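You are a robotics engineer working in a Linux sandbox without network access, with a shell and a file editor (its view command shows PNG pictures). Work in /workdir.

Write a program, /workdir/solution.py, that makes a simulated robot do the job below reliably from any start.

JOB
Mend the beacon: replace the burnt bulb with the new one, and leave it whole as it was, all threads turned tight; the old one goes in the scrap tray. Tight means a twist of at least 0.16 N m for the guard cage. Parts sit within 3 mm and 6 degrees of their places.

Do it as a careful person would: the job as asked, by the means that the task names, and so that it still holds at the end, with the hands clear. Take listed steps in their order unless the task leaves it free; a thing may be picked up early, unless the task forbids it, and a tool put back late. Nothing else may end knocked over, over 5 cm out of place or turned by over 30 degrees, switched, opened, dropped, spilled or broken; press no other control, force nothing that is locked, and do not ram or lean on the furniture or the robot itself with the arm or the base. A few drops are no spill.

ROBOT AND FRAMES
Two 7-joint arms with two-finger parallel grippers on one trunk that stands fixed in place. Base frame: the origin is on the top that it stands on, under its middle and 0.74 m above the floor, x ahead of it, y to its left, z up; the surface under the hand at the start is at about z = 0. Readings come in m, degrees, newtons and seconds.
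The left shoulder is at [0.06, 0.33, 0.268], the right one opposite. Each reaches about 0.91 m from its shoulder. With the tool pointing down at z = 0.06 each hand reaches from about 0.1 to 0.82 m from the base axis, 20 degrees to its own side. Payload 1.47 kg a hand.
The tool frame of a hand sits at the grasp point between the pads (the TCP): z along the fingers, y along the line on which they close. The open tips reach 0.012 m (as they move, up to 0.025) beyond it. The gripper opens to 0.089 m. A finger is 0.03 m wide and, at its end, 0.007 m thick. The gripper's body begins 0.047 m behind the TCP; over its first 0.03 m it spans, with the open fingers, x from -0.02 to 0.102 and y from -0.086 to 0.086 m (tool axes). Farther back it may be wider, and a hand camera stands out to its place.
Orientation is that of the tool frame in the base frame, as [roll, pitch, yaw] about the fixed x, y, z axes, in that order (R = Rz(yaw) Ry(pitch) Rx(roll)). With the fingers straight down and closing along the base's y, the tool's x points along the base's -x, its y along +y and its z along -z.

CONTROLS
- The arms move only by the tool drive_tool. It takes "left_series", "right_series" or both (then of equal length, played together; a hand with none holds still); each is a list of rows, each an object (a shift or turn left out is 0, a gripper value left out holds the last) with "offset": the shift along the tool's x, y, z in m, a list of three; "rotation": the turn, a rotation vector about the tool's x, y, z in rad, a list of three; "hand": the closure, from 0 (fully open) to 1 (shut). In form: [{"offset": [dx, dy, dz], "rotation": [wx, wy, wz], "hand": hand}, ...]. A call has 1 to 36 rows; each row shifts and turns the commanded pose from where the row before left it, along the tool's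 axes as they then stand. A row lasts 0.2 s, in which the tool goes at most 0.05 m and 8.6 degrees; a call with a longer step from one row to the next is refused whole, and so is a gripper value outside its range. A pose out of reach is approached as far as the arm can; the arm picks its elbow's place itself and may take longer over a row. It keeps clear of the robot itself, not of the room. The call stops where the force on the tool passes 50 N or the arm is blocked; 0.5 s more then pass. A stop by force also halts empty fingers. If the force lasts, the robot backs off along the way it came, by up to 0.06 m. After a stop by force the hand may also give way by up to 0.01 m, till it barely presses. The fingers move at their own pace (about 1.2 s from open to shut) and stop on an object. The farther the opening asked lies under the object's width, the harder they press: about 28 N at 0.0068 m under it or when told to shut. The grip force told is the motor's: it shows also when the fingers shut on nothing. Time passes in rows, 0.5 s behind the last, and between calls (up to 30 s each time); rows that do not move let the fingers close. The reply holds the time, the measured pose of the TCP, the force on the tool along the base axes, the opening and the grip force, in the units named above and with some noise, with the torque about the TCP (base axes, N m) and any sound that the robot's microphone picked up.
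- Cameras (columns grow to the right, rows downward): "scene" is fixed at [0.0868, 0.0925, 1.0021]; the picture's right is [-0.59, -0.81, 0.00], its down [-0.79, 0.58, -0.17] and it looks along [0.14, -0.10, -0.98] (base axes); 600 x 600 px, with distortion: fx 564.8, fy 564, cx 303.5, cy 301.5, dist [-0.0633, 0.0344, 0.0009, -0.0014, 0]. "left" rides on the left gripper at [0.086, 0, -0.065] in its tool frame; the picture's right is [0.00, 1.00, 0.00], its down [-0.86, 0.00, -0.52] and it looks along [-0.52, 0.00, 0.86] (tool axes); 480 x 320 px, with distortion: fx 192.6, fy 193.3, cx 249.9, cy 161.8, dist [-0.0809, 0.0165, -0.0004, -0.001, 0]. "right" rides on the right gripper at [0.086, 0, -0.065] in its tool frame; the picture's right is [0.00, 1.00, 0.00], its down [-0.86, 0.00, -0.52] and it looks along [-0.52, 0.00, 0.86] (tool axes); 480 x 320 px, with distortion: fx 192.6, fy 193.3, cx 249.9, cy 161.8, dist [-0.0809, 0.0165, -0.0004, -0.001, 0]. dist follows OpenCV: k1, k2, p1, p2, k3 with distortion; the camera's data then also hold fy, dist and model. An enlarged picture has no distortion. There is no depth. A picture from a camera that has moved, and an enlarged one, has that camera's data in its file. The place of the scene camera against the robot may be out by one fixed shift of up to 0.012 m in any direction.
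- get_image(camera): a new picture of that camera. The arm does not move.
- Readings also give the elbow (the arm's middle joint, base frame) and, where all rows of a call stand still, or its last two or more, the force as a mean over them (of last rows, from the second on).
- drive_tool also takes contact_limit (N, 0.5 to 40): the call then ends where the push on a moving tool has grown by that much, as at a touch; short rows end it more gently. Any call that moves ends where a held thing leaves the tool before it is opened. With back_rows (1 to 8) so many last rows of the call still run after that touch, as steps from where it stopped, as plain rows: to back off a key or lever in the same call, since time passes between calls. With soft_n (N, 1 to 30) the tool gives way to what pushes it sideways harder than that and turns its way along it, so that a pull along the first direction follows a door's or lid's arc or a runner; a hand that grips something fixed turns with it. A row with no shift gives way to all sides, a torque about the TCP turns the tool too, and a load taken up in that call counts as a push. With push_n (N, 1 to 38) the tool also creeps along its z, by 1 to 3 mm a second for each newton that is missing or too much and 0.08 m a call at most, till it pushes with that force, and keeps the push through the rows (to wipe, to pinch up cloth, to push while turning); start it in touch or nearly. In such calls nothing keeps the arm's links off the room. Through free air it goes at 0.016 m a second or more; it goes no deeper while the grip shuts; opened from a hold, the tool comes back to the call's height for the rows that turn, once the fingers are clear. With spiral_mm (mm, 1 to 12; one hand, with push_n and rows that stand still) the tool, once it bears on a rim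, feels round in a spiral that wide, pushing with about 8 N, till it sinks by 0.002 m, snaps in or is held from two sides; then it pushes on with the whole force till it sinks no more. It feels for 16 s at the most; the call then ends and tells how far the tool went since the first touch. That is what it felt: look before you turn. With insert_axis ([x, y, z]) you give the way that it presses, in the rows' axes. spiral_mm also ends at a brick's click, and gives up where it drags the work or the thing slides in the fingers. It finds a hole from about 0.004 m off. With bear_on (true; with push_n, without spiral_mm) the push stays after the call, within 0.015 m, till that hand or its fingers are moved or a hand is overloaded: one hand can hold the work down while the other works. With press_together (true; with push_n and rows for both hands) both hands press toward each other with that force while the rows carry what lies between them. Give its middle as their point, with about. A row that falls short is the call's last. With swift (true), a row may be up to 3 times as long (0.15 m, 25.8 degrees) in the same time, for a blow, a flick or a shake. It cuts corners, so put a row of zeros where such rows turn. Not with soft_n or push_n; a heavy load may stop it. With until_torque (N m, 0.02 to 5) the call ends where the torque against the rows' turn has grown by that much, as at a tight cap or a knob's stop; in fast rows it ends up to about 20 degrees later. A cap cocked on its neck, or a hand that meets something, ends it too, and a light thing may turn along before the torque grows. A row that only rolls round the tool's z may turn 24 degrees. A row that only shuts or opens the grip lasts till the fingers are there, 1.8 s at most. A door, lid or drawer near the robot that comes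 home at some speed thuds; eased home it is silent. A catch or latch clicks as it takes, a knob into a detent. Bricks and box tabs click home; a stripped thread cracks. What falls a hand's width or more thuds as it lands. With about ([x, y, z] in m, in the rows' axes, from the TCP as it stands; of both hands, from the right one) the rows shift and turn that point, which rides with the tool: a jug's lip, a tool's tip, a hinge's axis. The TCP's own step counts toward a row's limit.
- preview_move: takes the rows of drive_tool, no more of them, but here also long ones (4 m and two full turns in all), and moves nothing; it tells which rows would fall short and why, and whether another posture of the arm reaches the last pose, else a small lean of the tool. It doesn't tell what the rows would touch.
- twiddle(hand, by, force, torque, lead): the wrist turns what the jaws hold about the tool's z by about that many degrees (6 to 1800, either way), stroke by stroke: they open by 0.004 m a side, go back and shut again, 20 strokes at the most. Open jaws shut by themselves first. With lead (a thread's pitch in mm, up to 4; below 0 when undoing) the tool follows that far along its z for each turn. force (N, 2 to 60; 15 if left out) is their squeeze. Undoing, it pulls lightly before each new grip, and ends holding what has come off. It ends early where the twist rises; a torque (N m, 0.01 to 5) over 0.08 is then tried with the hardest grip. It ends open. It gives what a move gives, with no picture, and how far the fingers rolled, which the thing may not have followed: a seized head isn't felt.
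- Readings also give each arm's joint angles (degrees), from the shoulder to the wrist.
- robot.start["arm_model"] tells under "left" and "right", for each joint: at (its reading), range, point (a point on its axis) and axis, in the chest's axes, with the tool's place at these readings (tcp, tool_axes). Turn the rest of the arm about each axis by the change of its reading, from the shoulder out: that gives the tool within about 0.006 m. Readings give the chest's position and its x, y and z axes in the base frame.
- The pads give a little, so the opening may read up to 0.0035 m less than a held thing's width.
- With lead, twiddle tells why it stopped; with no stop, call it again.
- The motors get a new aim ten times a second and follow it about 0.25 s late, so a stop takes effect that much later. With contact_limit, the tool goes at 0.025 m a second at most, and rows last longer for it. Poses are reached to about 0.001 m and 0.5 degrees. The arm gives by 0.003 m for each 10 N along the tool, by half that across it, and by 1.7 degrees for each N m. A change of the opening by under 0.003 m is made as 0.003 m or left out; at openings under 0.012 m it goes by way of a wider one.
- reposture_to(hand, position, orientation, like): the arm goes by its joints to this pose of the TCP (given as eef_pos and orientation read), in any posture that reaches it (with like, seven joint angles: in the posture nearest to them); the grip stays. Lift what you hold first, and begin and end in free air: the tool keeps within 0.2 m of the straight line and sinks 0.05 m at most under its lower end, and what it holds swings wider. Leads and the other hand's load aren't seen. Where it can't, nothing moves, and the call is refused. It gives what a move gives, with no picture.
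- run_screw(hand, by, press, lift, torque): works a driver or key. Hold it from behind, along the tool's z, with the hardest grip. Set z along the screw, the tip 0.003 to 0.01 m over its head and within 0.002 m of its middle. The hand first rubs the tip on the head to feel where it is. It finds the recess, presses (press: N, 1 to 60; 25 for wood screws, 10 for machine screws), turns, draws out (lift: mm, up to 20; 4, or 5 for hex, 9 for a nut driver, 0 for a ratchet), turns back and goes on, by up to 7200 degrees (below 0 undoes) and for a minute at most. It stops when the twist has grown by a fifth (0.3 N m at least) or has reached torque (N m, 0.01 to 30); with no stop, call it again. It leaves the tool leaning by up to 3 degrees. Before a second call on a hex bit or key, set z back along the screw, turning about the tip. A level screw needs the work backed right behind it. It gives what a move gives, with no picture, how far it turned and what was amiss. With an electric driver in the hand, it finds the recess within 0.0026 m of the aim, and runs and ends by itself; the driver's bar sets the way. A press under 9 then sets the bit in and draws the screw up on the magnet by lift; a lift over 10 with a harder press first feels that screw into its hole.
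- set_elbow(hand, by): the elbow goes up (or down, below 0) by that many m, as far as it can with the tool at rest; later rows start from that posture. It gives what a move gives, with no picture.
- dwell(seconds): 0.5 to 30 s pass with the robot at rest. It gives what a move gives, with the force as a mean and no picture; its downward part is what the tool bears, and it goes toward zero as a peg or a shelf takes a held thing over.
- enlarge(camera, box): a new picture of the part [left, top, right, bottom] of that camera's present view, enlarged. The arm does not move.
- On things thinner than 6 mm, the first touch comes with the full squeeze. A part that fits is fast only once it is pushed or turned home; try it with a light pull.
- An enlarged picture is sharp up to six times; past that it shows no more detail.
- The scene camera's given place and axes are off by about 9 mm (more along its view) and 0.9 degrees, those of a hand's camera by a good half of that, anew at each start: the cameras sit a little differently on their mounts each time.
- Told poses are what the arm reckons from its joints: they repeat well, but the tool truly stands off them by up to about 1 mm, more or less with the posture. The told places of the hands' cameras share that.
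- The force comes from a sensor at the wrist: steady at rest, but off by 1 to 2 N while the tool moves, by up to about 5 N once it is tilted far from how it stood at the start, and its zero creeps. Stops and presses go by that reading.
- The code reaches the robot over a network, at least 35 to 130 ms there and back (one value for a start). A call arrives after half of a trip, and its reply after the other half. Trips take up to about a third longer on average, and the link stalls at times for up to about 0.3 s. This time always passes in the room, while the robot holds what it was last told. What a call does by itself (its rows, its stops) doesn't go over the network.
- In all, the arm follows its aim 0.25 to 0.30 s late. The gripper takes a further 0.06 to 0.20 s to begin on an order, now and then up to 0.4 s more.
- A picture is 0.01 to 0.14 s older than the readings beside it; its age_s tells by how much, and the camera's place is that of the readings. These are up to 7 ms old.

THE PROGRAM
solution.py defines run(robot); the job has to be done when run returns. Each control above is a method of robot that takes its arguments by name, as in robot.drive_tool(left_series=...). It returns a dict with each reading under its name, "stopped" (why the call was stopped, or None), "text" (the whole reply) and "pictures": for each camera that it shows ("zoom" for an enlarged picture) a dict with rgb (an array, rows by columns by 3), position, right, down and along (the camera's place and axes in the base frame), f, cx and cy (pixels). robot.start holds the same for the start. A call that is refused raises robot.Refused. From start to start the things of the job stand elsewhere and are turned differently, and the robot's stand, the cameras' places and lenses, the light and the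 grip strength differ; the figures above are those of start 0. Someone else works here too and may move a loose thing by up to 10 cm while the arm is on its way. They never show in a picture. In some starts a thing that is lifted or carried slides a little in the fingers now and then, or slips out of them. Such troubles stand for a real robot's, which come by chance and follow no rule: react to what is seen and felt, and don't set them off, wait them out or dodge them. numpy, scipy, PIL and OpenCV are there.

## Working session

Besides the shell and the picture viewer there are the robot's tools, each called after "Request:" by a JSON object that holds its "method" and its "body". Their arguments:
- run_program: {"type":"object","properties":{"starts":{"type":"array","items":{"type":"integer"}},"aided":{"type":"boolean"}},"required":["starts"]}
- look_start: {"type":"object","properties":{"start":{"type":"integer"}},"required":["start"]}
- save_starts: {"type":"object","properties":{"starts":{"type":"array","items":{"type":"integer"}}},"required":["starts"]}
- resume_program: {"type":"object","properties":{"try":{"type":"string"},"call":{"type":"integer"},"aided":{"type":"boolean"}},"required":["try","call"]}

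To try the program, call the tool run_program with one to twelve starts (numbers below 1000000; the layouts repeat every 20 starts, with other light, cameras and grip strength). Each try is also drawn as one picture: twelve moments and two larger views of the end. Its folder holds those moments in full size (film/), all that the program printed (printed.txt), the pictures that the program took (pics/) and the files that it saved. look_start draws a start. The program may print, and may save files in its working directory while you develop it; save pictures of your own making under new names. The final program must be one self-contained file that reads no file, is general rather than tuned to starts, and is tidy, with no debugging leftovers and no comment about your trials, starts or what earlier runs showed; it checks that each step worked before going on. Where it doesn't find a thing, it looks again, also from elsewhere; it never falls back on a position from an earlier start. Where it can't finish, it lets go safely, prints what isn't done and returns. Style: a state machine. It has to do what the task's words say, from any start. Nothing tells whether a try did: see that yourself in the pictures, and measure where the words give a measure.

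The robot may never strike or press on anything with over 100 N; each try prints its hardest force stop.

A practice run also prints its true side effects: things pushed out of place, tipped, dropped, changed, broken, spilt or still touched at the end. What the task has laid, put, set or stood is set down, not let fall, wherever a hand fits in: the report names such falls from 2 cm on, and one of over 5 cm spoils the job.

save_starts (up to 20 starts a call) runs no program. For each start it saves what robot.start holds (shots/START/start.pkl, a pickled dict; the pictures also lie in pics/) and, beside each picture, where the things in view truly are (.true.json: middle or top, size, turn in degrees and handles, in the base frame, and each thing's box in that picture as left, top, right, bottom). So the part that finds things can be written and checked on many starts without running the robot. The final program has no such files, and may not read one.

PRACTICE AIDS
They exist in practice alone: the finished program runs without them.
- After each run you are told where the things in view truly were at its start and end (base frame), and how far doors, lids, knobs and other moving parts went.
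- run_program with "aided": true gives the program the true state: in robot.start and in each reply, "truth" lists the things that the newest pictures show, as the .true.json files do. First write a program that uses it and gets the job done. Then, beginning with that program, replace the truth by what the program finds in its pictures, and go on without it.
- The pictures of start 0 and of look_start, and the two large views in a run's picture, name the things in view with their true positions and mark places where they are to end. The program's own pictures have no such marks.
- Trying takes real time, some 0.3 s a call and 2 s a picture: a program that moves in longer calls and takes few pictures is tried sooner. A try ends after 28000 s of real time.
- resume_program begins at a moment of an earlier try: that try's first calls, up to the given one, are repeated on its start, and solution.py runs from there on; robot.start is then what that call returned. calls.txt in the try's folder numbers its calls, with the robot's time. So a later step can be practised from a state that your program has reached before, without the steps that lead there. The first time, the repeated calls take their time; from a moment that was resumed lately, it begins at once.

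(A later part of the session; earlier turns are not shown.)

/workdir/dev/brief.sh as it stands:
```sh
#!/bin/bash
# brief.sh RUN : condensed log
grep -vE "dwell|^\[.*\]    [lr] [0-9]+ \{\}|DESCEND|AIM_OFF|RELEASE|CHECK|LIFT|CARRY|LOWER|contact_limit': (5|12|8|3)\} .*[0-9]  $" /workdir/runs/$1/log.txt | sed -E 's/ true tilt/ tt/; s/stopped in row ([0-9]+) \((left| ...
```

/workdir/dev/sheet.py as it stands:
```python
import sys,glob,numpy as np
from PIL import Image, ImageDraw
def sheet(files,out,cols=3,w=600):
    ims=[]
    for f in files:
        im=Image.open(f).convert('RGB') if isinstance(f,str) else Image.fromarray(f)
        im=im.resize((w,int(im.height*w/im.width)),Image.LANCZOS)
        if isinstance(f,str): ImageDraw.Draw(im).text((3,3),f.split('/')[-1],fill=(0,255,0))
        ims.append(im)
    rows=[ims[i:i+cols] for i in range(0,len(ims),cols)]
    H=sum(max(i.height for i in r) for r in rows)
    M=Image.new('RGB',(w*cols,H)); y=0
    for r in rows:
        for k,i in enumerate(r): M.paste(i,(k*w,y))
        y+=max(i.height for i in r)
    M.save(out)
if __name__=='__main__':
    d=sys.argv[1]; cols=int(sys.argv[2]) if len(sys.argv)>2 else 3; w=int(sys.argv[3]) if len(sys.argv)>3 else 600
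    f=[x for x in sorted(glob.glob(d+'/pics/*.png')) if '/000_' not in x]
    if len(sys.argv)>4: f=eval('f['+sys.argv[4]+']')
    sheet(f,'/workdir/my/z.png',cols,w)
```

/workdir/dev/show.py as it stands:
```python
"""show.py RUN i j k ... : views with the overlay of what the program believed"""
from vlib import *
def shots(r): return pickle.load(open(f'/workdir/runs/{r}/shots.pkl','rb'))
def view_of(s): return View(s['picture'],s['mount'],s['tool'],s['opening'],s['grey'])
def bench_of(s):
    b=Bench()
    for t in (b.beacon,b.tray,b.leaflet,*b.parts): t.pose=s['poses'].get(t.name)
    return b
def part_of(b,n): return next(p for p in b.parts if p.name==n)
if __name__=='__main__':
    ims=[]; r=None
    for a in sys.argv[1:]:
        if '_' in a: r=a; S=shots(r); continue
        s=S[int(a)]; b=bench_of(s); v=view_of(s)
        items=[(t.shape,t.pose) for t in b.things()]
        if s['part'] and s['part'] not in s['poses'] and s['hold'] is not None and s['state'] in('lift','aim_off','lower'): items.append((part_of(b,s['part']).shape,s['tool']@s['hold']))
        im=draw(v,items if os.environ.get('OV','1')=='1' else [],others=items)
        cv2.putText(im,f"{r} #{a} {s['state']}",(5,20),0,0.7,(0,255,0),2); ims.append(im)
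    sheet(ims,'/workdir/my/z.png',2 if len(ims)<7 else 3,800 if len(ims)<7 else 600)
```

```bash
cd /workdir; for s in 54 58 56; do echo == $s; dev/brief.sh 027_start$s 190 | tail -42; done; ls runs/027_start54 runs/027_start54/film
```

```text
== 54
[224  424.3]   confirm #48 0.1s dome 0.44 (361.8 197.4 37.5) tilt 1.1 yaw -1 ERR (-15.2 -1.6 7.5) tt 101 yaw -70.0
[230  432.9]   pinpoint #50 17.5s dome 0.49 (376.9 200.0 25.5) tilt 92.2 yaw -178 ERR (-0.1 1.0 -4.5) tt 101 yaw -70.0
[231  432.9]   confirm #51 0.1s dome 0.20 (361.8 219.5 37.5) tilt 1.2 yaw -0 ERR (-15.2 20.5 7.5) tt 101 yaw -70.0
[232  432.9]   confirm #52 0.1s dome 0.17 (362.0 219.5 37.5) tilt 1.3 yaw -0 ERR (-15.0 20.5 7.5) tt 101 yaw -70.0
[232  432.9]   candidates #52 2.3s dome [90] 0.47 (370.8 197.2 25.8) tilt 90.4 yaw 2 ERR (-6.2 -1.8 -4.2) tt 101 yaw -70.0 | 0.43 (370.2 189.6 26.0) tilt 89.9 yaw 166 ERR (-6.8 -9.4 -4.0) tr
[233  432.9]   confirm #53 0.1s dome 0.32 (366.2 199.5 25.8) tilt 89.8 yaw -177 ERR (-10.8 0.5 -4.2) tt 101 yaw -70.0
[239  460.0]   pinpoint #55 17.1s dome 0.47 (376.1 199.5 25.4) tilt 91.0 yaw -178 ERR (-0.9 0.5 -4.6) tt 101 yaw -70.0
[240  460.0]   confirm #56 0.1s dome 0.22 (368.7 197.3 25.9) tilt 90.1 yaw -9 ERR (-8.3 -1.7 -4.1) tt 101 yaw -70.0
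[241  460.0]   confirm #57 0.1s dome 0.24 (352.6 208.3 26.1) tilt 90.0 yaw -87 ERR (-24.4 9.3 -3.9) tt 101 yaw -70.0
[245  482.1]   candidates #58 0.7s dome [0] 0.49 (634.5 96.7 37.4) tilt 0.7 yaw -0 ERR (257.5 -102.3 7.4) tt 101 yaw -70.0 | 0.45 (269.2 -136.7 37.5) tilt 0.3 yaw 0 ERR (-107.8 -335.7 7.5) t
[246  482.1]   confirm #59 0.1s dome 0.22 (634.3 96.4 37.4) tilt 1.0 yaw 0 ERR (257.3 -102.6 7.4) tt 101 yaw -70.0
[247  482.1]   confirm #60 0.1s dome 0.25 (270.2 -135.8 37.5) tilt 0.6 yaw 0 ERR (-106.8 -334.8 7.5) tt 101 yaw -70.0
[248  482.1]   confirm #61 0.1s dome 0.24 (269.9 -156.2 37.5) tilt 0.7 yaw 0 ERR (-107.1 -355.2 7.5) tt 101 yaw -70.0
[248  482.1]   candidates #61 7.2s dome [90] 0.47 (375.8 197.6 25.9) tilt 89.8 yaw 5 ERR (-1.2 -1.4 -4.1) tt 101 yaw -70.0 | 0.46 (624.1 99.7 26.0) tilt 89.7 yaw 169 ERR (247.1 -99.3 -4.0) t
[249  482.1]   confirm #62 0.2s dome 0.51 (378.9 198.8 25.7) tilt 90.1 yaw -175 ERR (1.9 -0.2 -4.3) tt 101 yaw -70.0
[255  499.4]   pinpoint #64 17.0s dome 0.53 (376.8 199.8 24.8) tilt 91.3 yaw -177 ERR (-0.2 0.8 -5.2) tt 101 yaw -70.0
[255  499.4] APPROACH dome SOCKET left elbow (91.0 467.9 530.0)
[255  499.4] CHANGE_ARM dome SOCKET left elbow (91.0 467.9 530.0)
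[259  524.2]    l 0 {'hand': 'left', 'position': [0.4201, 0.5814, 0.3575], 'orientation': [180.0, 0.0, -60.0], 'like': [80.4, -52.0, -42.0, 123.6, -32.2, 98.5, -134.0]} p=(419.6 581.8 357.6)
[263  532.0] CALIBRATE dome SOCKET right elbow (112.2 -274.0 556.1)
[275  548.4]   calibrate #69 0.5s 4 views 0.76 mount (-2.6 0.4 -1.0) [ 0.17  0.04 -0.23] beacon (290.6 100.4 0.0) tilt 0.0 yaw -90
[275  548.4] APPROACH dome SOCKET right elbow (96.1 -251.9 552.9)
[276  550.2] CHANGE_ARM dome SOCKET right elbow (96.1 -251.9 552.9)
[280  562.4]    r 0 {'hand': 'right', 'position': [0.4225, -0.5788, 0.3617], 'orientation': [-179.9, 0.1, -89.8], 'like': [56.0, -17.5, -17.1, 103.7, -5.0, 93.1, -140.6]} p=(422.5 -578.7 361
[280  562.4] APPROACH dome SOCKET left elbow (40.0 393.0 558.1)
[280  562.4] CHANGE_ARM dome SOCKET left elbow (40.0 393.0 558.1)
[283  565.0]    l 0 {'hand': 'left', 'position': [0.4201, 0.5803, 0.3593], 'orientation': [180.0, 0.3, -60.0], 'like': [80.4, -52.0, -42.0, 123.6, -32.2, 98.5, -134.0]} p=(420.1 580.3 359.2)
[283  565.0] APPROACH dome SOCKET right elbow (145.1 -261.0 545.0)
[283  565.0] CHANGE_ARM dome SOCKET right elbow (145.1 -261.0 545.0)
[286  567.6]    r 0 {'hand': 'right', 'position': [0.4194, -0.5794, 0.3605], 'orientation': [-179.9, 0.0, -89.8], 'like': [56.0, -17.5, -17.1, 103.7, -5.0, 93.1, -140.6]} p=(419.3 -579.4 360
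[286  567.6] APPROACH dome SOCKET left elbow (39.7 392.1 557.8)
[286  567.6] CHANGE_ARM dome SOCKET left elbow (39.7 392.1 557.8)
[289  570.1]    l 0 {'hand': 'left', 'position': [0.4201, 0.5805, 0.3602], 'orientation': [180.0, 0.3, -60.0], 'like': [80.4, -52.0, -42.0, 123.6, -32.2, 98.5, -134.0]} p=(420.1 580.5 360.2)
[289  570.1] APPROACH dome SOCKET right elbow (143.9 -259.9 544.8)
[289  570.1] CHANGE_ARM dome SOCKET right elbow (143.9 -259.9 544.8)
[292  572.7]    r 0 {'hand': 'right', 'position': [0.4194, -0.5795, 0.3605], 'orientation': [-179.9, 0.0, -89.8], 'like': [56.0, -17.5, -17.1, 103.7, -5.0, 93.1, -140.6]} p=(419.3 -579.4 360
[292  572.7] APPROACH dome SOCKET left elbow (41.1 392.0 558.1)
[292  572.7] CHANGE_ARM dome SOCKET left elbow (41.1 392.0 558.1)
[292  572.7] GIVE_UP dome SOCKET left elbow (41.1 392.0 558.1) neither hand can reach the dome
[292  572.7] RETIRE dome TABLE left elbow (41.1 392.0 558.1)
[294  574.4] REPORT dome TABLE left elbow (41.1 392.0 558.1)
[294  574.4] END moves 15 upsets 2 handovers 7 twist None trouble neither hand can reach the dome cpu 132
== 58
[186  365.3] APPROACH new bulb SOCKET left elbow (118.0 186.1 522.0)
[189  370.8]   confirm #37 0.3s new bulb 0.80 (368.6 263.8 29.4) tilt 0.2 yaw 46 ERR (0.6 -1.2 0.4) tt 0 yaw 105.0
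[193  376.2]   between_jaws #38 0.1s new bulb 0.79 (368.6 264.2 28.9) tilt 0.6 yaw 46 ERR (0.6 -0.8 -0.1) tt 0 yaw 105.0
[196  379.7]   in_hand #39 1.0s new bulb 0.82 hold (-0.4 -0.2 45.9) swing 1.1 | (369.4 263.7 60.2) tilt 1.0 yaw 46 ERR (0.4 -1.3 0.2) tt 0 yaw 105.0
[200  386.1]   in_hand #40 1.2s new bulb 0.76 hold (-0.3 -0.2 46.0) swing 1.0 | (340.4 97.9 138.1) tilt 1.2 yaw 30 ERR (-0.6 -1.1 0.1) tt 0 yaw 90.0
[200  386.1]   sight_beacon #40 0.0s (340.5 99.2 0.0) tilt 0.0 yaw -90
[204  397.7]    l 25 {'cl': 3} p=(340.0 100.0 104.8) F=[0.5, -0.1, 0.8] Tz=-0.01 w=0.0217 j7=-76.0 e=0.56 STOP18  
[207  401.3]   confirm #41 0.5s new bulb 0.81 (340.6 99.5 87.1) tilt 0.1 yaw -90 ERR (0.6 -0.5 0.1) tt 0 yaw 90.0
[207  401.3] APPROACH holding collar SOCKET left elbow (55.2 379.2 562.2)
[212  408.3]   confirm #42 0.0s holding collar 0.73 (340.3 400.1 13.2) tilt 0.2 yaw -100 ERR (0.3 -0.9 0.2) tt 0 yaw -100.0
[216  413.5]   between_jaws #43 0.0s holding collar 0.82 (340.3 399.8 13.0) tilt 0.3 yaw -100 ERR (0.3 -1.2 -0.0) tt 0 yaw -100.0
[219  417.7]   in_hand #44 0.2s holding collar 0.93 hold (0.2 -0.3 36.0) swing 0.4 | (341.3 400.6 42.1) tilt 0.3 yaw -100 ERR (0.3 -0.4 0.1) tt 0 yaw -101.0
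[223  425.4]   in_hand #45 0.4s holding collar 0.88 hold (0.2 -0.3 36.0) swing 0.4 | (340.1 98.5 160.6) tilt 0.7 yaw -90 ERR (0.1 -0.5 -0.4) tt 0 yaw -91.0
[223  425.4]   sight_beacon #45 0.0s (340.8 99.3 0.0) tilt 0.0 yaw -90
[226  437.5]    l 25 {'cl': 3} p=(340.2 100.3 98.5) F=[0.4, 0.1, 0.9] Tz=-0.02 w=0.0399 j7=-38.8 e=0.56 STOP17  
[229  441.3]   confirm #46 0.1s holding collar 0.80 (340.7 99.3 75.6) tilt 0.0 yaw -90 ERR (0.7 -0.7 0.6) tt 0 yaw -91.0
[229  441.3] APPROACH dome SOCKET left elbow (44.0 364.8 562.9)
[230  442.7] CHANGE_ARM dome SOCKET left elbow (44.0 364.8 562.9)
[234  450.4]    l 0 {'hand': 'left', 'position': [0.418, 0.5809, 0.3613], 'orientation': [179.9, 0.2, -59.6], 'like': [64.5, -47.3, -24.3, 122.8, -18.0, 101.2, -136.1]} p=(418.0 580.9 361.3)
[237  457.2] CALIBRATE dome SOCKET right elbow (150.9 -260.9 543.0)
[249  473.6]   calibrate #51 0.5s 4 views 0.84 mount (0.4 1.0 5.0) [-0.04  0.35 -0.03] beacon (340.8 100.4 0.0) tilt 0.0 yaw -90
[249  473.6] APPROACH dome SOCKET right elbow (117.1 -234.0 543.9)
[250  475.5] CHANGE_ARM dome SOCKET right elbow (117.1 -234.0 543.9)
[254  487.6]    r 0 {'hand': 'right', 'position': [0.4204, -0.5804, 0.3588], 'orientation': [179.9, 0.2, -89.9], 'like': [40.0, -14.5, 7.3, 102.3, 1.8, 92.1, -132.8]} p=(420.6 -580.3 358.6) 
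[254  487.6] APPROACH dome SOCKET left elbow (44.8 381.2 561.1)
[254  487.6] CHANGE_ARM dome SOCKET left elbow (44.8 381.2 561.1)
[257  490.2]    l 0 {'hand': 'left', 'position': [0.4194, 0.5805, 0.3602], 'orientation': [179.9, 0.2, -60.1], 'like': [64.5, -47.3, -24.3, 122.8, -18.0, 101.2, -136.1]} p=(419.4 580.4 360.1
[257  490.2] APPROACH dome SOCKET right elbow (176.1 -241.9 528.1)
[257  490.2] CHANGE_ARM dome SOCKET right elbow (176.1 -241.9 528.1)
[260  492.8]    r 0 {'hand': 'right', 'position': [0.4197, -0.5796, 0.3605], 'orientation': [179.9, 0.1, -90.1], 'like': [40.0, -14.5, 7.3, 102.3, 1.8, 92.1, -132.8]} p=(419.6 -579.7 360.4) 
[260  492.8] APPROACH dome SOCKET left elbow (46.0 381.0 561.1)
[260  492.8] CHANGE_ARM dome SOCKET left elbow (46.0 381.0 561.1)
[263  495.4]    l 0 {'hand': 'left', 'position': [0.4204, 0.5811, 0.3601], 'orientation': [179.9, 0.2, -60.1], 'like': [64.5, -47.3, -24.3, 122.8, -18.0, 101.2, -136.1]} p=(420.3 581.1 360.2
[263  495.4] APPROACH dome SOCKET right elbow (175.1 -242.0 528.0)
[263  495.4] CHANGE_ARM dome SOCKET right elbow (175.1 -242.0 528.0)
[266  498.0]    r 0 {'hand': 'right', 'position': [0.4196, -0.5797, 0.3604], 'orientation': [179.9, 0.1, -90.1], 'like': [40.0, -14.5, 7.3, 102.3, 1.8, 92.1, -132.8]} p=(419.6 -579.6 360.4) 
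[266  498.0] APPROACH dome SOCKET left elbow (49.0 377.0 562.0)
[266  498.0] CHANGE_ARM dome SOCKET left elbow (49.0 377.0 562.0)
[266  498.0] GIVE_UP dome SOCKET left elbow (49.0 377.0 562.0) neither hand can reach the dome
[266  498.0] RETIRE dome TABLE left elbow (49.0 377.0 562.0)
[268  499.7] REPORT dome TABLE left elbow (49.0 377.0 562.0)
[268  499.7] END moves 14 upsets 2 handovers 7 twist None trouble neither hand can reach the dome cpu 84
== 56
[252  562.6]   confirm #66 0.2s guard cage 0.20 (493.8 327.6 48.0) tilt 0.3 yaw 67 ERR (104.8 14.6 0.0) tt 180 yaw -4.0
[253  562.6]   confirm #67 0.6s guard cage 0.21 (298.1 108.8 125.9) tilt 0.4 yaw 6 ERR (-90.9 -204.2 77.9) tt 180 yaw -4.0
[253  562.6]   candidates #67 37.3s guard cage [96] 0.50 (387.9 315.6 35.1) tilt 96.2 yaw 65 ERR (-1.1 2.6 -12.9) tt 180 yaw -4.0 | 0.37 (333.4 41.1 35.3) tilt 96.3 yaw -92 ERR (-55.6 -271.9
[254  562.6]   confirm #68 0.2s guard cage 0.26 (390.4 314.6 35.2) tilt 96.6 yaw 64 ERR (1.4 1.6 -12.8) tt 180 yaw -4.0
[255  562.6]   confirm #69 1.0s guard cage 0.32 (337.5 42.7 35.3) tilt 96.0 yaw -154 ERR (-51.5 -270.3 -12.7) tt 180 yaw -4.0
[261  609.8]   pinpoint #71 27.4s guard cage 0.19 (335.9 43.0 25.5) tilt 101.8 yaw -137 ERR (-53.1 -270.0 -22.5) tt 180 yaw -4.0
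[262  609.8]   confirm #72 1.0s guard cage 0.21 (289.1 100.5 106.1) tilt 0.1 yaw -80 ERR (-99.9 -212.5 58.1) tt 180 yaw -4.0
[265  642.6]   candidates #73 4.4s guard cage [0] 0.53 (388.9 313.3 48.0) tilt 1.1 yaw -4 ERR (-0.1 0.3 0.0) tt 180 yaw -4.0 | 0.53 (388.9 313.3 48.0) tilt 1.1 yaw -4 ERR (-0.1 0.3 0.0) true
[266  642.6]   confirm #74 0.2s guard cage 0.29 (388.2 312.6 48.0) tilt 0.7 yaw -6 ERR (-0.8 -0.4 -0.0) tt 180 yaw -4.0
[267  642.6]   confirm #75 0.4s guard cage 0.29 (388.4 312.1 48.0) tilt 0.7 yaw -6 ERR (-0.6 -0.9 -0.0) tt 180 yaw -4.0
[268  642.6]   confirm #76 0.5s guard cage 0.17 (328.5 63.7 48.0) tilt 1.7 yaw 41 ERR (-60.5 -249.3 -0.0) tt 180 yaw -4.0
[268  642.6]   candidates #76 36.3s guard cage [96] 0.37 (534.9 24.3 35.3) tilt 95.4 yaw -111 ERR (145.9 -288.7 -12.7) tt 180 yaw -4.0 | 0.34 (328.3 63.2 35.3) tilt 96.2 yaw 104 ERR (-60.7 -
[269  642.6]   confirm #77 0.2s guard cage 0.17 (536.8 22.0 35.3) tilt 95.5 yaw -111 ERR (147.8 -291.0 -12.7) tt 180 yaw -4.0
[270  642.6]   confirm #78 0.8s guard cage 0.42 (307.4 87.2 35.3) tilt 95.9 yaw 90 ERR (-81.6 -225.8 -12.7) tt 180 yaw -4.0
[276  688.0]   pinpoint #80 10.9s guard cage 0.38 (307.1 87.9 20.1) tilt 95.1 yaw 116 ERR (-81.9 -225.1 -27.9) tt 180 yaw -4.0
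[277  688.0]   confirm #81 0.2s guard cage 0.16 (378.7 338.2 34.9) tilt 93.0 yaw -97 ERR (-10.3 25.2 -13.1) tt 180 yaw -4.0
[280  704.8]   candidates #82 7.1s guard cage [0] 0.39 (329.1 108.4 47.8) tilt 3.9 yaw 40 ERR (-59.9 -204.6 -0.2) tt 180 yaw -4.0 | 0.35 (340.7 91.8 48.0) tilt 0.4 yaw 14 ERR (-48.3 -221.2 -
[281  704.8]   confirm #83 0.6s guard cage 0.28 (327.3 106.8 47.8) tilt 3.8 yaw 48 ERR (-61.7 -206.2 -0.2) tt 180 yaw -4.0
[282  704.8]   confirm #84 0.5s guard cage 0.24 (329.3 104.6 47.9) tilt 0.8 yaw 38 ERR (-59.7 -208.4 -0.1) tt 180 yaw -4.0
[283  704.8]   confirm #85 0.7s guard cage 0.26 (291.5 116.3 86.6) tilt 100.4 yaw -121 ERR (-97.5 -196.7 38.6) tt 180 yaw -4.0
[283  704.8]   candidates #85 39.5s guard cage [96] 0.34 (288.4 112.2 92.8) tilt 99.4 yaw -60 ERR (-100.6 -200.8 44.8) tt 180 yaw -4.0 | 0.29 (-0.6 -30.4 35.3) tilt 96.1 yaw 109 ERR (-389.6 
[284  704.8]   confirm #86 0.7s guard cage 0.25 (288.6 111.7 92.6) tilt 100.5 yaw -64 ERR (-100.4 -201.3 44.6) tt 180 yaw -4.0
[285  704.8]   confirm #87 0.2s guard cage 0.21 (-8.5 -22.5 35.3) tilt 96.0 yaw 98 ERR (-397.5 -335.5 -12.7) tt 180 yaw -4.0
[286  704.8]   confirm #88 0.6s guard cage 0.15 (289.5 100.8 106.0) tilt 0.2 yaw -65 ERR (-99.5 -212.2 58.0) tt 180 yaw -4.0
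[290  756.2]   candidates #89 3.0s guard cage [0] 0.33 (389.4 302.2 48.3) tilt 1.7 yaw -2 ERR (0.4 -10.8 0.3) tt 180 yaw -4.0 | 0.32 (387.3 306.9 48.0) tilt 1.7 yaw -3 ERR (-1.7 -6.1 0.0) tr
[291  756.2]   confirm #90 0.2s guard cage 0.25 (393.2 299.9 48.2) tilt 1.3 yaw -2 ERR (4.2 -13.1 0.2) tt 180 yaw -4.0
[292  756.2]   confirm #91 0.2s guard cage 0.26 (389.1 304.2 47.9) tilt 2.8 yaw -5 ERR (0.1 -8.8 -0.1) tt 180 yaw -4.0
[293  756.2]   confirm #92 0.2s guard cage 0.23 (402.2 271.1 48.4) tilt 1.2 yaw 48 ERR (13.2 -41.9 0.4) tt 180 yaw -4.0
[293  756.2]   candidates #92 40.4s guard cage [96] 0.39 (401.3 277.6 35.2) tilt 95.4 yaw 121 ERR (12.3 -35.4 -12.8) tt 180 yaw -4.0 | 0.36 (385.5 309.1 35.4) tilt 91.7 yaw 8 ERR (-3.5 -3.9 
[294  756.2]   confirm #93 0.3s guard cage 0.22 (402.9 277.0 35.4) tilt 94.3 yaw 123 ERR (13.9 -36.0 -12.6) tt 180 yaw -4.0
[295  756.2]   confirm #94 0.4s guard cage 0.19 (387.6 307.3 35.6) tilt 92.1 yaw -133 ERR (-1.4 -5.7 -12.4) tt 180 yaw -4.0
[296  756.2]   confirm #95 0.3s guard cage 0.19 (387.9 306.9 35.4) tilt 91.3 yaw -140 ERR (-1.1 -6.1 -12.6) tt 180 yaw -4.0
[301  803.2]   candidates #96 2.8s guard cage [0] 0.23 (279.1 -94.6 48.0) tilt 1.4 yaw 50 ERR (-109.9 -407.6 0.0) tt 180 yaw -4.0
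[302  803.2]   confirm #97 0.3s guard cage 0.15 (277.7 -94.3 48.0) tilt 1.5 yaw 101 ERR (-111.3 -407.3 0.0) tt 180 yaw -4.0
[302  803.2]   candidates #97 33.1s guard cage [96] 0.34 (390.5 -167.0 35.3) tilt 93.9 yaw 95 ERR (1.5 -480.0 -12.7) tt 180 yaw -4.0 | 0.27 (623.8 -543.0 35.2) tilt 94.2 yaw 19 ERR (234.8 -8
[303  803.2]   confirm #98 0.3s guard cage 0.19 (401.5 -169.8 35.3) tilt 92.8 yaw 92 ERR (12.5 -482.8 -12.7) tt 180 yaw -4.0
[304  803.2]   confirm #99 0.2s guard cage 0.14 (621.6 -523.5 35.2) tilt 94.2 yaw 14 ERR (232.6 -836.5 -12.8) tt 180 yaw -4.0
[305  803.2]   confirm #100 0.5s guard cage 0.14 (272.3 -182.3 35.1) tilt 95.4 yaw 93 ERR (-116.7 -495.3 -12.9) tt 180 yaw -4.0
[305  803.2] GIVE_UP guard cage SOCKET left elbow (137.1 198.0 523.0) the guard cage was not found
[305  803.2] RETIRE guard cage TABLE left elbow (137.1 198.0 523.0)
[309  849.6] REPORT guard cage TABLE left elbow (64.1 348.9 565.0)
[309  849.6] END moves 8 upsets 1 handovers 0 twist None trouble the guard cage was not found cpu 449
runs/027_start54:
calls.txt
film
film.png
log.txt
pics
printed.txt
shots.pkl
snaps.pkl
solution.py

runs/027_start54/film:
00_0s.png
01_27s.png
02_58s.png
03_84s.png
04_108s.png
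05_141s.png
06_180s.png
07_226s.png
08_295s.png
09_375s.png
10_477s.png
11_574s.png
```

View /workdir/runs/027_start54/film/11_574s.png

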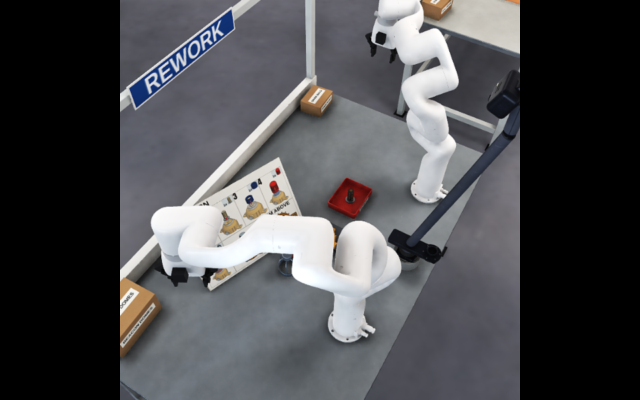

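```bash
cd /workdir; ls runs/027_start58/film runs/027_start56/film; cd dev; python3 show.py 027_start54 62 63 64 027_start58 34 35 36; grep -n "DROP" ../runs/027_start5*/log.txt | cut -c1-170
```

```text
runs/027_start56/film:
00_0s.png
01_28s.png
02_70s.png
03_96s.png
04_125s.png
05_169s.png
06_239s.png
07_299s.png
08_378s.png
09_474s.png
10_744s.png
11_850s.png

runs/027_start58/film:
00_0s.png
01_27s.png
02_59s.png
03_76s.png
04_102s.png
05_130s.png
06_167s.png
07_212s.png
08_289s.png
09_341s.png
10_424s.png
11_500s.png
../runs/027_start52/log.txt:107:[145  328.5] DROP burnt bulb (361.4 -3.4 139.7) tilt 0.3 yaw -91 ERR (22.4 -152.4 21.7) true tilt 0 yaw -90.0
../runs/027_start52/log.txt:186:[244  517.4] DROP dome (179.0 1.3 99.6) tilt 0.0 yaw -109 ERR (0.0 2.3 32.6) true tilt 0 yaw -110.0
../runs/027_start53/log.txt:58:[ 86  167.5] DROP guard cage (359.7 152.3 186.2) tilt 1.4 yaw 66 ERR (18.7 102.3 -7.8) true tilt 1 yaw -51.0
../runs/027_start53/log.txt:98:[144  336.7] DROP holding collar (340.0 50.6 159.0) tilt 0.2 yaw -90 ERR (-0.0 -0.4 16.0) true tilt 0 yaw -90.0
../runs/027_start54/log.txt:46:[ 68  152.6] DROP guard cage (340.5 249.8 167.3) tilt 0.4 yaw 117 ERR (51.5 149.8 -28.7) true tilt 0 yaw -58.0
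../runs/027_start54/log.txt:163:[213  411.5] DROP dome (336.5 179.0 165.7) tilt 0.3 yaw -93 ERR (-4.5 -222.0 98.7) true tilt 0 yaw -99.0
../runs/027_start55/log.txt:121:[157  311.0] DROP new bulb (418.7 214.4 139.2) tilt 0.1 yaw 92 ERR (0.7 -0.6 81.2) true tilt 0 yaw -29.0
../runs/027_start55/log.txt:175:[220  412.6] DROP dome (298.2 -23.3 184.3) tilt 0.1 yaw -93 ERR (118.2 36.7 117.3) true tilt 0 yaw -100.0
../runs/027_start56/log.txt:170:[211  414.0] DROP guard cage (326.0 170.8 195.9) tilt 0.4 yaw -95 ERR (-15.0 -131.2 117.9) true tilt 0 yaw -44.0
../runs/027_start57/log.txt:62:[ 87  186.6] DROP dome (318.9 74.9 183.5) tilt 0.1 yaw -90 ERR (29.9 24.9 14.5) true tilt 0 yaw -90.0
../runs/027_start57/log.txt:97:[140  290.0] DROP burnt bulb (293.2 33.5 139.4) tilt 1.7 yaw -93 ERR (4.2 -16.5 22.4) true tilt 0 yaw -90.0
../runs/027_start58/log.txt:73:[ 98  195.9] DROP dome (291.7 9.8 160.6) tilt 0.4 yaw -95 ERR (-48.3 -89.2 -8.4) true tilt 0 yaw -90.0
../runs/027_start58/log.txt:110:[150  303.6] DROP burnt bulb (361.4 -20.7 138.6) tilt 1.1 yaw -89 ERR (21.4 -120.7 20.6) true tilt 0 yaw -90.0
../runs/027_start59/log.txt:71:[101  207.7] DROP dome (390.8 81.5 183.8) tilt 1.1 yaw -90 ERR (50.8 -18.5 15.8) true tilt 0 yaw -90.0
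../runs/027_start59/log.txt:232:[307  587.1] DROP dome (478.6 -19.1 147.1) tilt 70.2 yaw 91 ERR (0.6 1.9 92.1) true tilt 90 yaw 180.0
```

View /workdir/my/z.png

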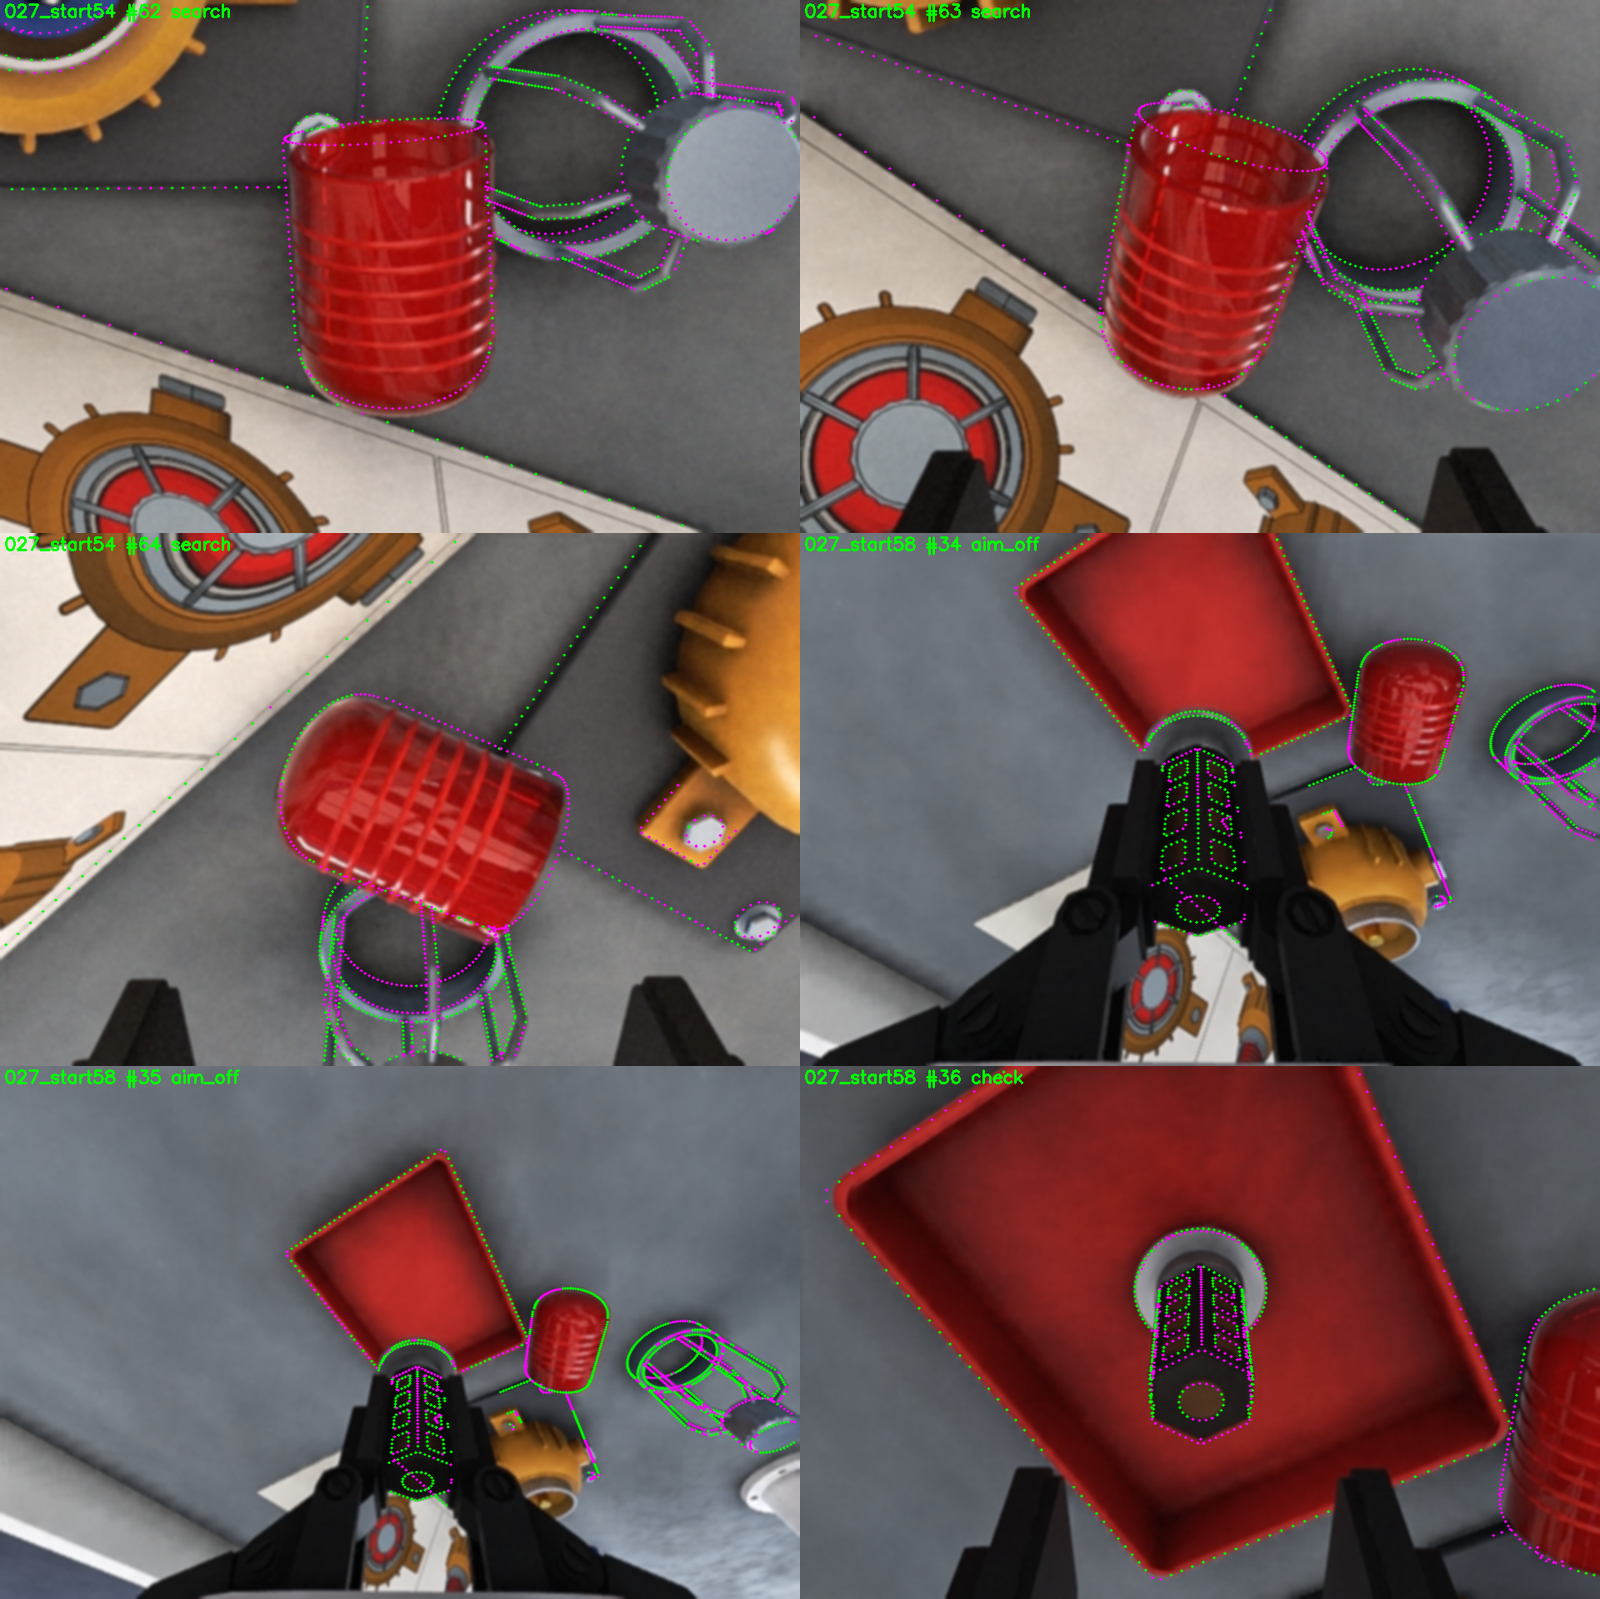

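```bash
cd /workdir; grep -hE "collar .*true tilt ([3-9][0-9]|1[0-9][0-9])" runs/*/log.txt | head; grep -lE "collar .*true tilt ([3-9][0-9]|1[0-9][0-9])" runs/*/log.txt; grep -n "collar" runs/027_start53/log.txt | cut -c1-170 | head -30; cat dev/vlib.py
```

```text
90:[132  320.3] APPROACH holding collar TABLE left elbow (25.0 338.1 563.9)
91:[136  324.7]   confirm #29 0.1s holding collar 0.83 (340.1 50.0 75.5) tilt 0.0 yaw -90 ERR (0.1 0.0 0.5) true tilt 0 yaw -90.0
92:[138  326.3] DESCEND holding collar TABLE left elbow (56.2 325.9 565.9)
94:[140  331.2] LIFT holding collar TABLE left elbow (91.0 298.0 562.0)
96:[142  334.6]   in_hand #30 0.4s holding collar 0.83 hold (-0.3 -0.5 36.2) swing 0.4 | (339.9 50.7 143.5) tilt 0.1 yaw -90 ERR (-0.1 -0.3 0.5) true tilt 0 yaw -90.0
97:[142  334.6] CARRY holding collar TABLE left elbow (59.0 323.0 565.9)
98:[144  336.7] DROP holding collar (340.0 50.6 159.0) tilt 0.2 yaw -90 ERR (-0.0 -0.4 16.0) true tilt 0 yaw -90.0
101:[148  341.2] UPSET holding collar TABLE left elbow (61.0 322.9 566.0) the part has left the fingers
102:[148  341.2] RECOVER holding collar TABLE left elbow (61.0 322.9 566.0)
103:[150  344.6] SEARCH holding collar TABLE left elbow (47.1 333.0 565.1)
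104:[153  349.9]   candidates #31 0.9s holding collar [0] 0.77 (343.5 53.2 93.9) tilt 19.9 yaw -157 ERR (4.5 2.2 18.9) true tilt 0 yaw -90.0 | 0.74 (339.2 51.3 91.5) tilt
105:[154  349.9]   confirm #32 0.1s holding collar 0.46 (339.8 50.3 75.5) tilt 0.1 yaw -90 ERR (0.8 -0.7 0.5) true tilt 0 yaw -90.0
106:[160  358.6]   pinpoint #34 0.2s holding collar 0.82 (339.5 51.3 75.6) tilt 0.2 yaw -90 ERR (0.5 0.3 0.6) true tilt 0 yaw -90.0
107:[160  358.6] APPROACH holding collar TABLE left elbow (57.1 333.0 566.0)
108:[163  361.0]   confirm #35 0.1s holding collar 0.83 (339.8 51.1 75.6) tilt 0.1 yaw -90 ERR (0.8 0.1 0.6) true tilt 0 yaw -90.0
109:[165  362.6] DESCEND holding collar TABLE left elbow (57.9 329.9 566.0)
111:[167  367.6] LIFT holding collar TABLE left elbow (88.9 300.1 563.1)
113:[169  370.9]   in_hand #36 0.4s holding collar 0.82 hold (-0.5 -0.4 39.0) swing 1.5 | (339.7 51.7 140.9) tilt 1.4 yaw -90 ERR (-0.3 -0.3 -0.1) true tilt 2 yaw -92.0
114:[169  370.9] CARRY holding collar TABLE left elbow (59.0 328.1 565.7)
115:[171  375.1] AIM_OFF holding collar TABLE left elbow (136.0 284.9 552.0)
116:[172  375.1]   in_hand #37 0.4s holding collar 0.81 hold (-0.5 -0.5 39.0) swing 1.5 | (480.3 100.6 123.0) tilt 1.4 yaw -90 ERR (0.3 0.6 0.0) true tilt 2 yaw -92.0
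117:[172  375.1] LOWER holding collar TABLE left elbow (136.0 284.9 552.0)
121:[176  389.6] RELEASE holding collar TABLE left elbow (186.9 253.9 527.0)
122:[178  393.4] CHECK holding collar TABLE left elbow (149.7 277.0 546.9)
123:[179  393.4]   confirm #38 0.1s holding collar 0.77 (480.8 100.2 13.0) tilt 0.6 yaw -90 ERR (-0.2 0.2 0.0) true tilt 0 yaw -92.0
160:[220  467.1] APPROACH holding collar SOCKET left elbow (244.0 464.9 459.9)
161:[224  471.9]   confirm #49 0.1s holding collar 0.77 (480.4 100.0 12.8) tilt 0.3 yaw -90 ERR (-0.6 0.0 -0.2) true tilt 0 yaw -92.0
162:[226  473.5] DESCEND holding collar SOCKET left elbow (274.0 465.9 424.1)
164:[228  477.1]   between_jaws #50 0.1s holding collar 0.77 (480.7 100.1 12.2) tilt 0.3 yaw -90 ERR (-0.3 0.1 -0.8) true tilt 0 yaw -92.0
165:[229  478.8] LIFT holding collar SOCKET left elbow (294.0 462.0 397.0)
import sys,pickle,glob,os,time
for f in ('a_geometry','b_shapes','c_vision','d_bench'): exec(open(f'/workdir/src/{f}.py').read())
np.set_printoptions(precision=2,suppress=True,linewidth=200)
from sheet import sheet
RUNS=['013_start1','013_start2']+[f'014_start{i}' for i in range(3,13)]
def load(d): return pickle.load(open(f'/workdir/runs/{d}/shots.pkl','rb'))
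def mkview(s,mount=None,grey=None,h='left'):
    st=s['state']; p=list(s['pics'].values())[0]
    tool=frame(st[h+'_eef_pos'],Rotation.from_euler('xyz',st[h+'_orientation'],degrees=True).as_matrix())
    return View(p,np.eye(4) if mount is None else mount,tool,st[h+'_gripper_width'],grey)
def truth(s): return {t['name']:t for t in s['truth'] if 'centre' in t}
def draw(view,items,k=2,others=()):
    im=cv2.resize(np.clip(view.rgb,0,255).astype(np.uint8),None,fx=k,fy=k,interpolation=cv2.INTER_CUBIC)
    for shape,pose in items:
        r=max(1.0,0.5*MM/view.pixel_size(pose[:3,3]))
        P,px,n,o,w=view.match(shape,pose,[a for a in others if a[0] is not shape],r)
        for q,ok in zip(px,(w>0)&(abs(o)<r)):
            cv2.circle(im,tuple(np.round(((q+0.5)*k-0.5)*8).astype(int).tolist()),9,(0,255,0) if ok else (255,0,255),-1,cv2.LINE_AA,3)
    return im
```

```bash
cd /workdir/dev; OV=0 python3 show.py 027_start53 29 30 36 38 50 34
```

```text
(no output)
```

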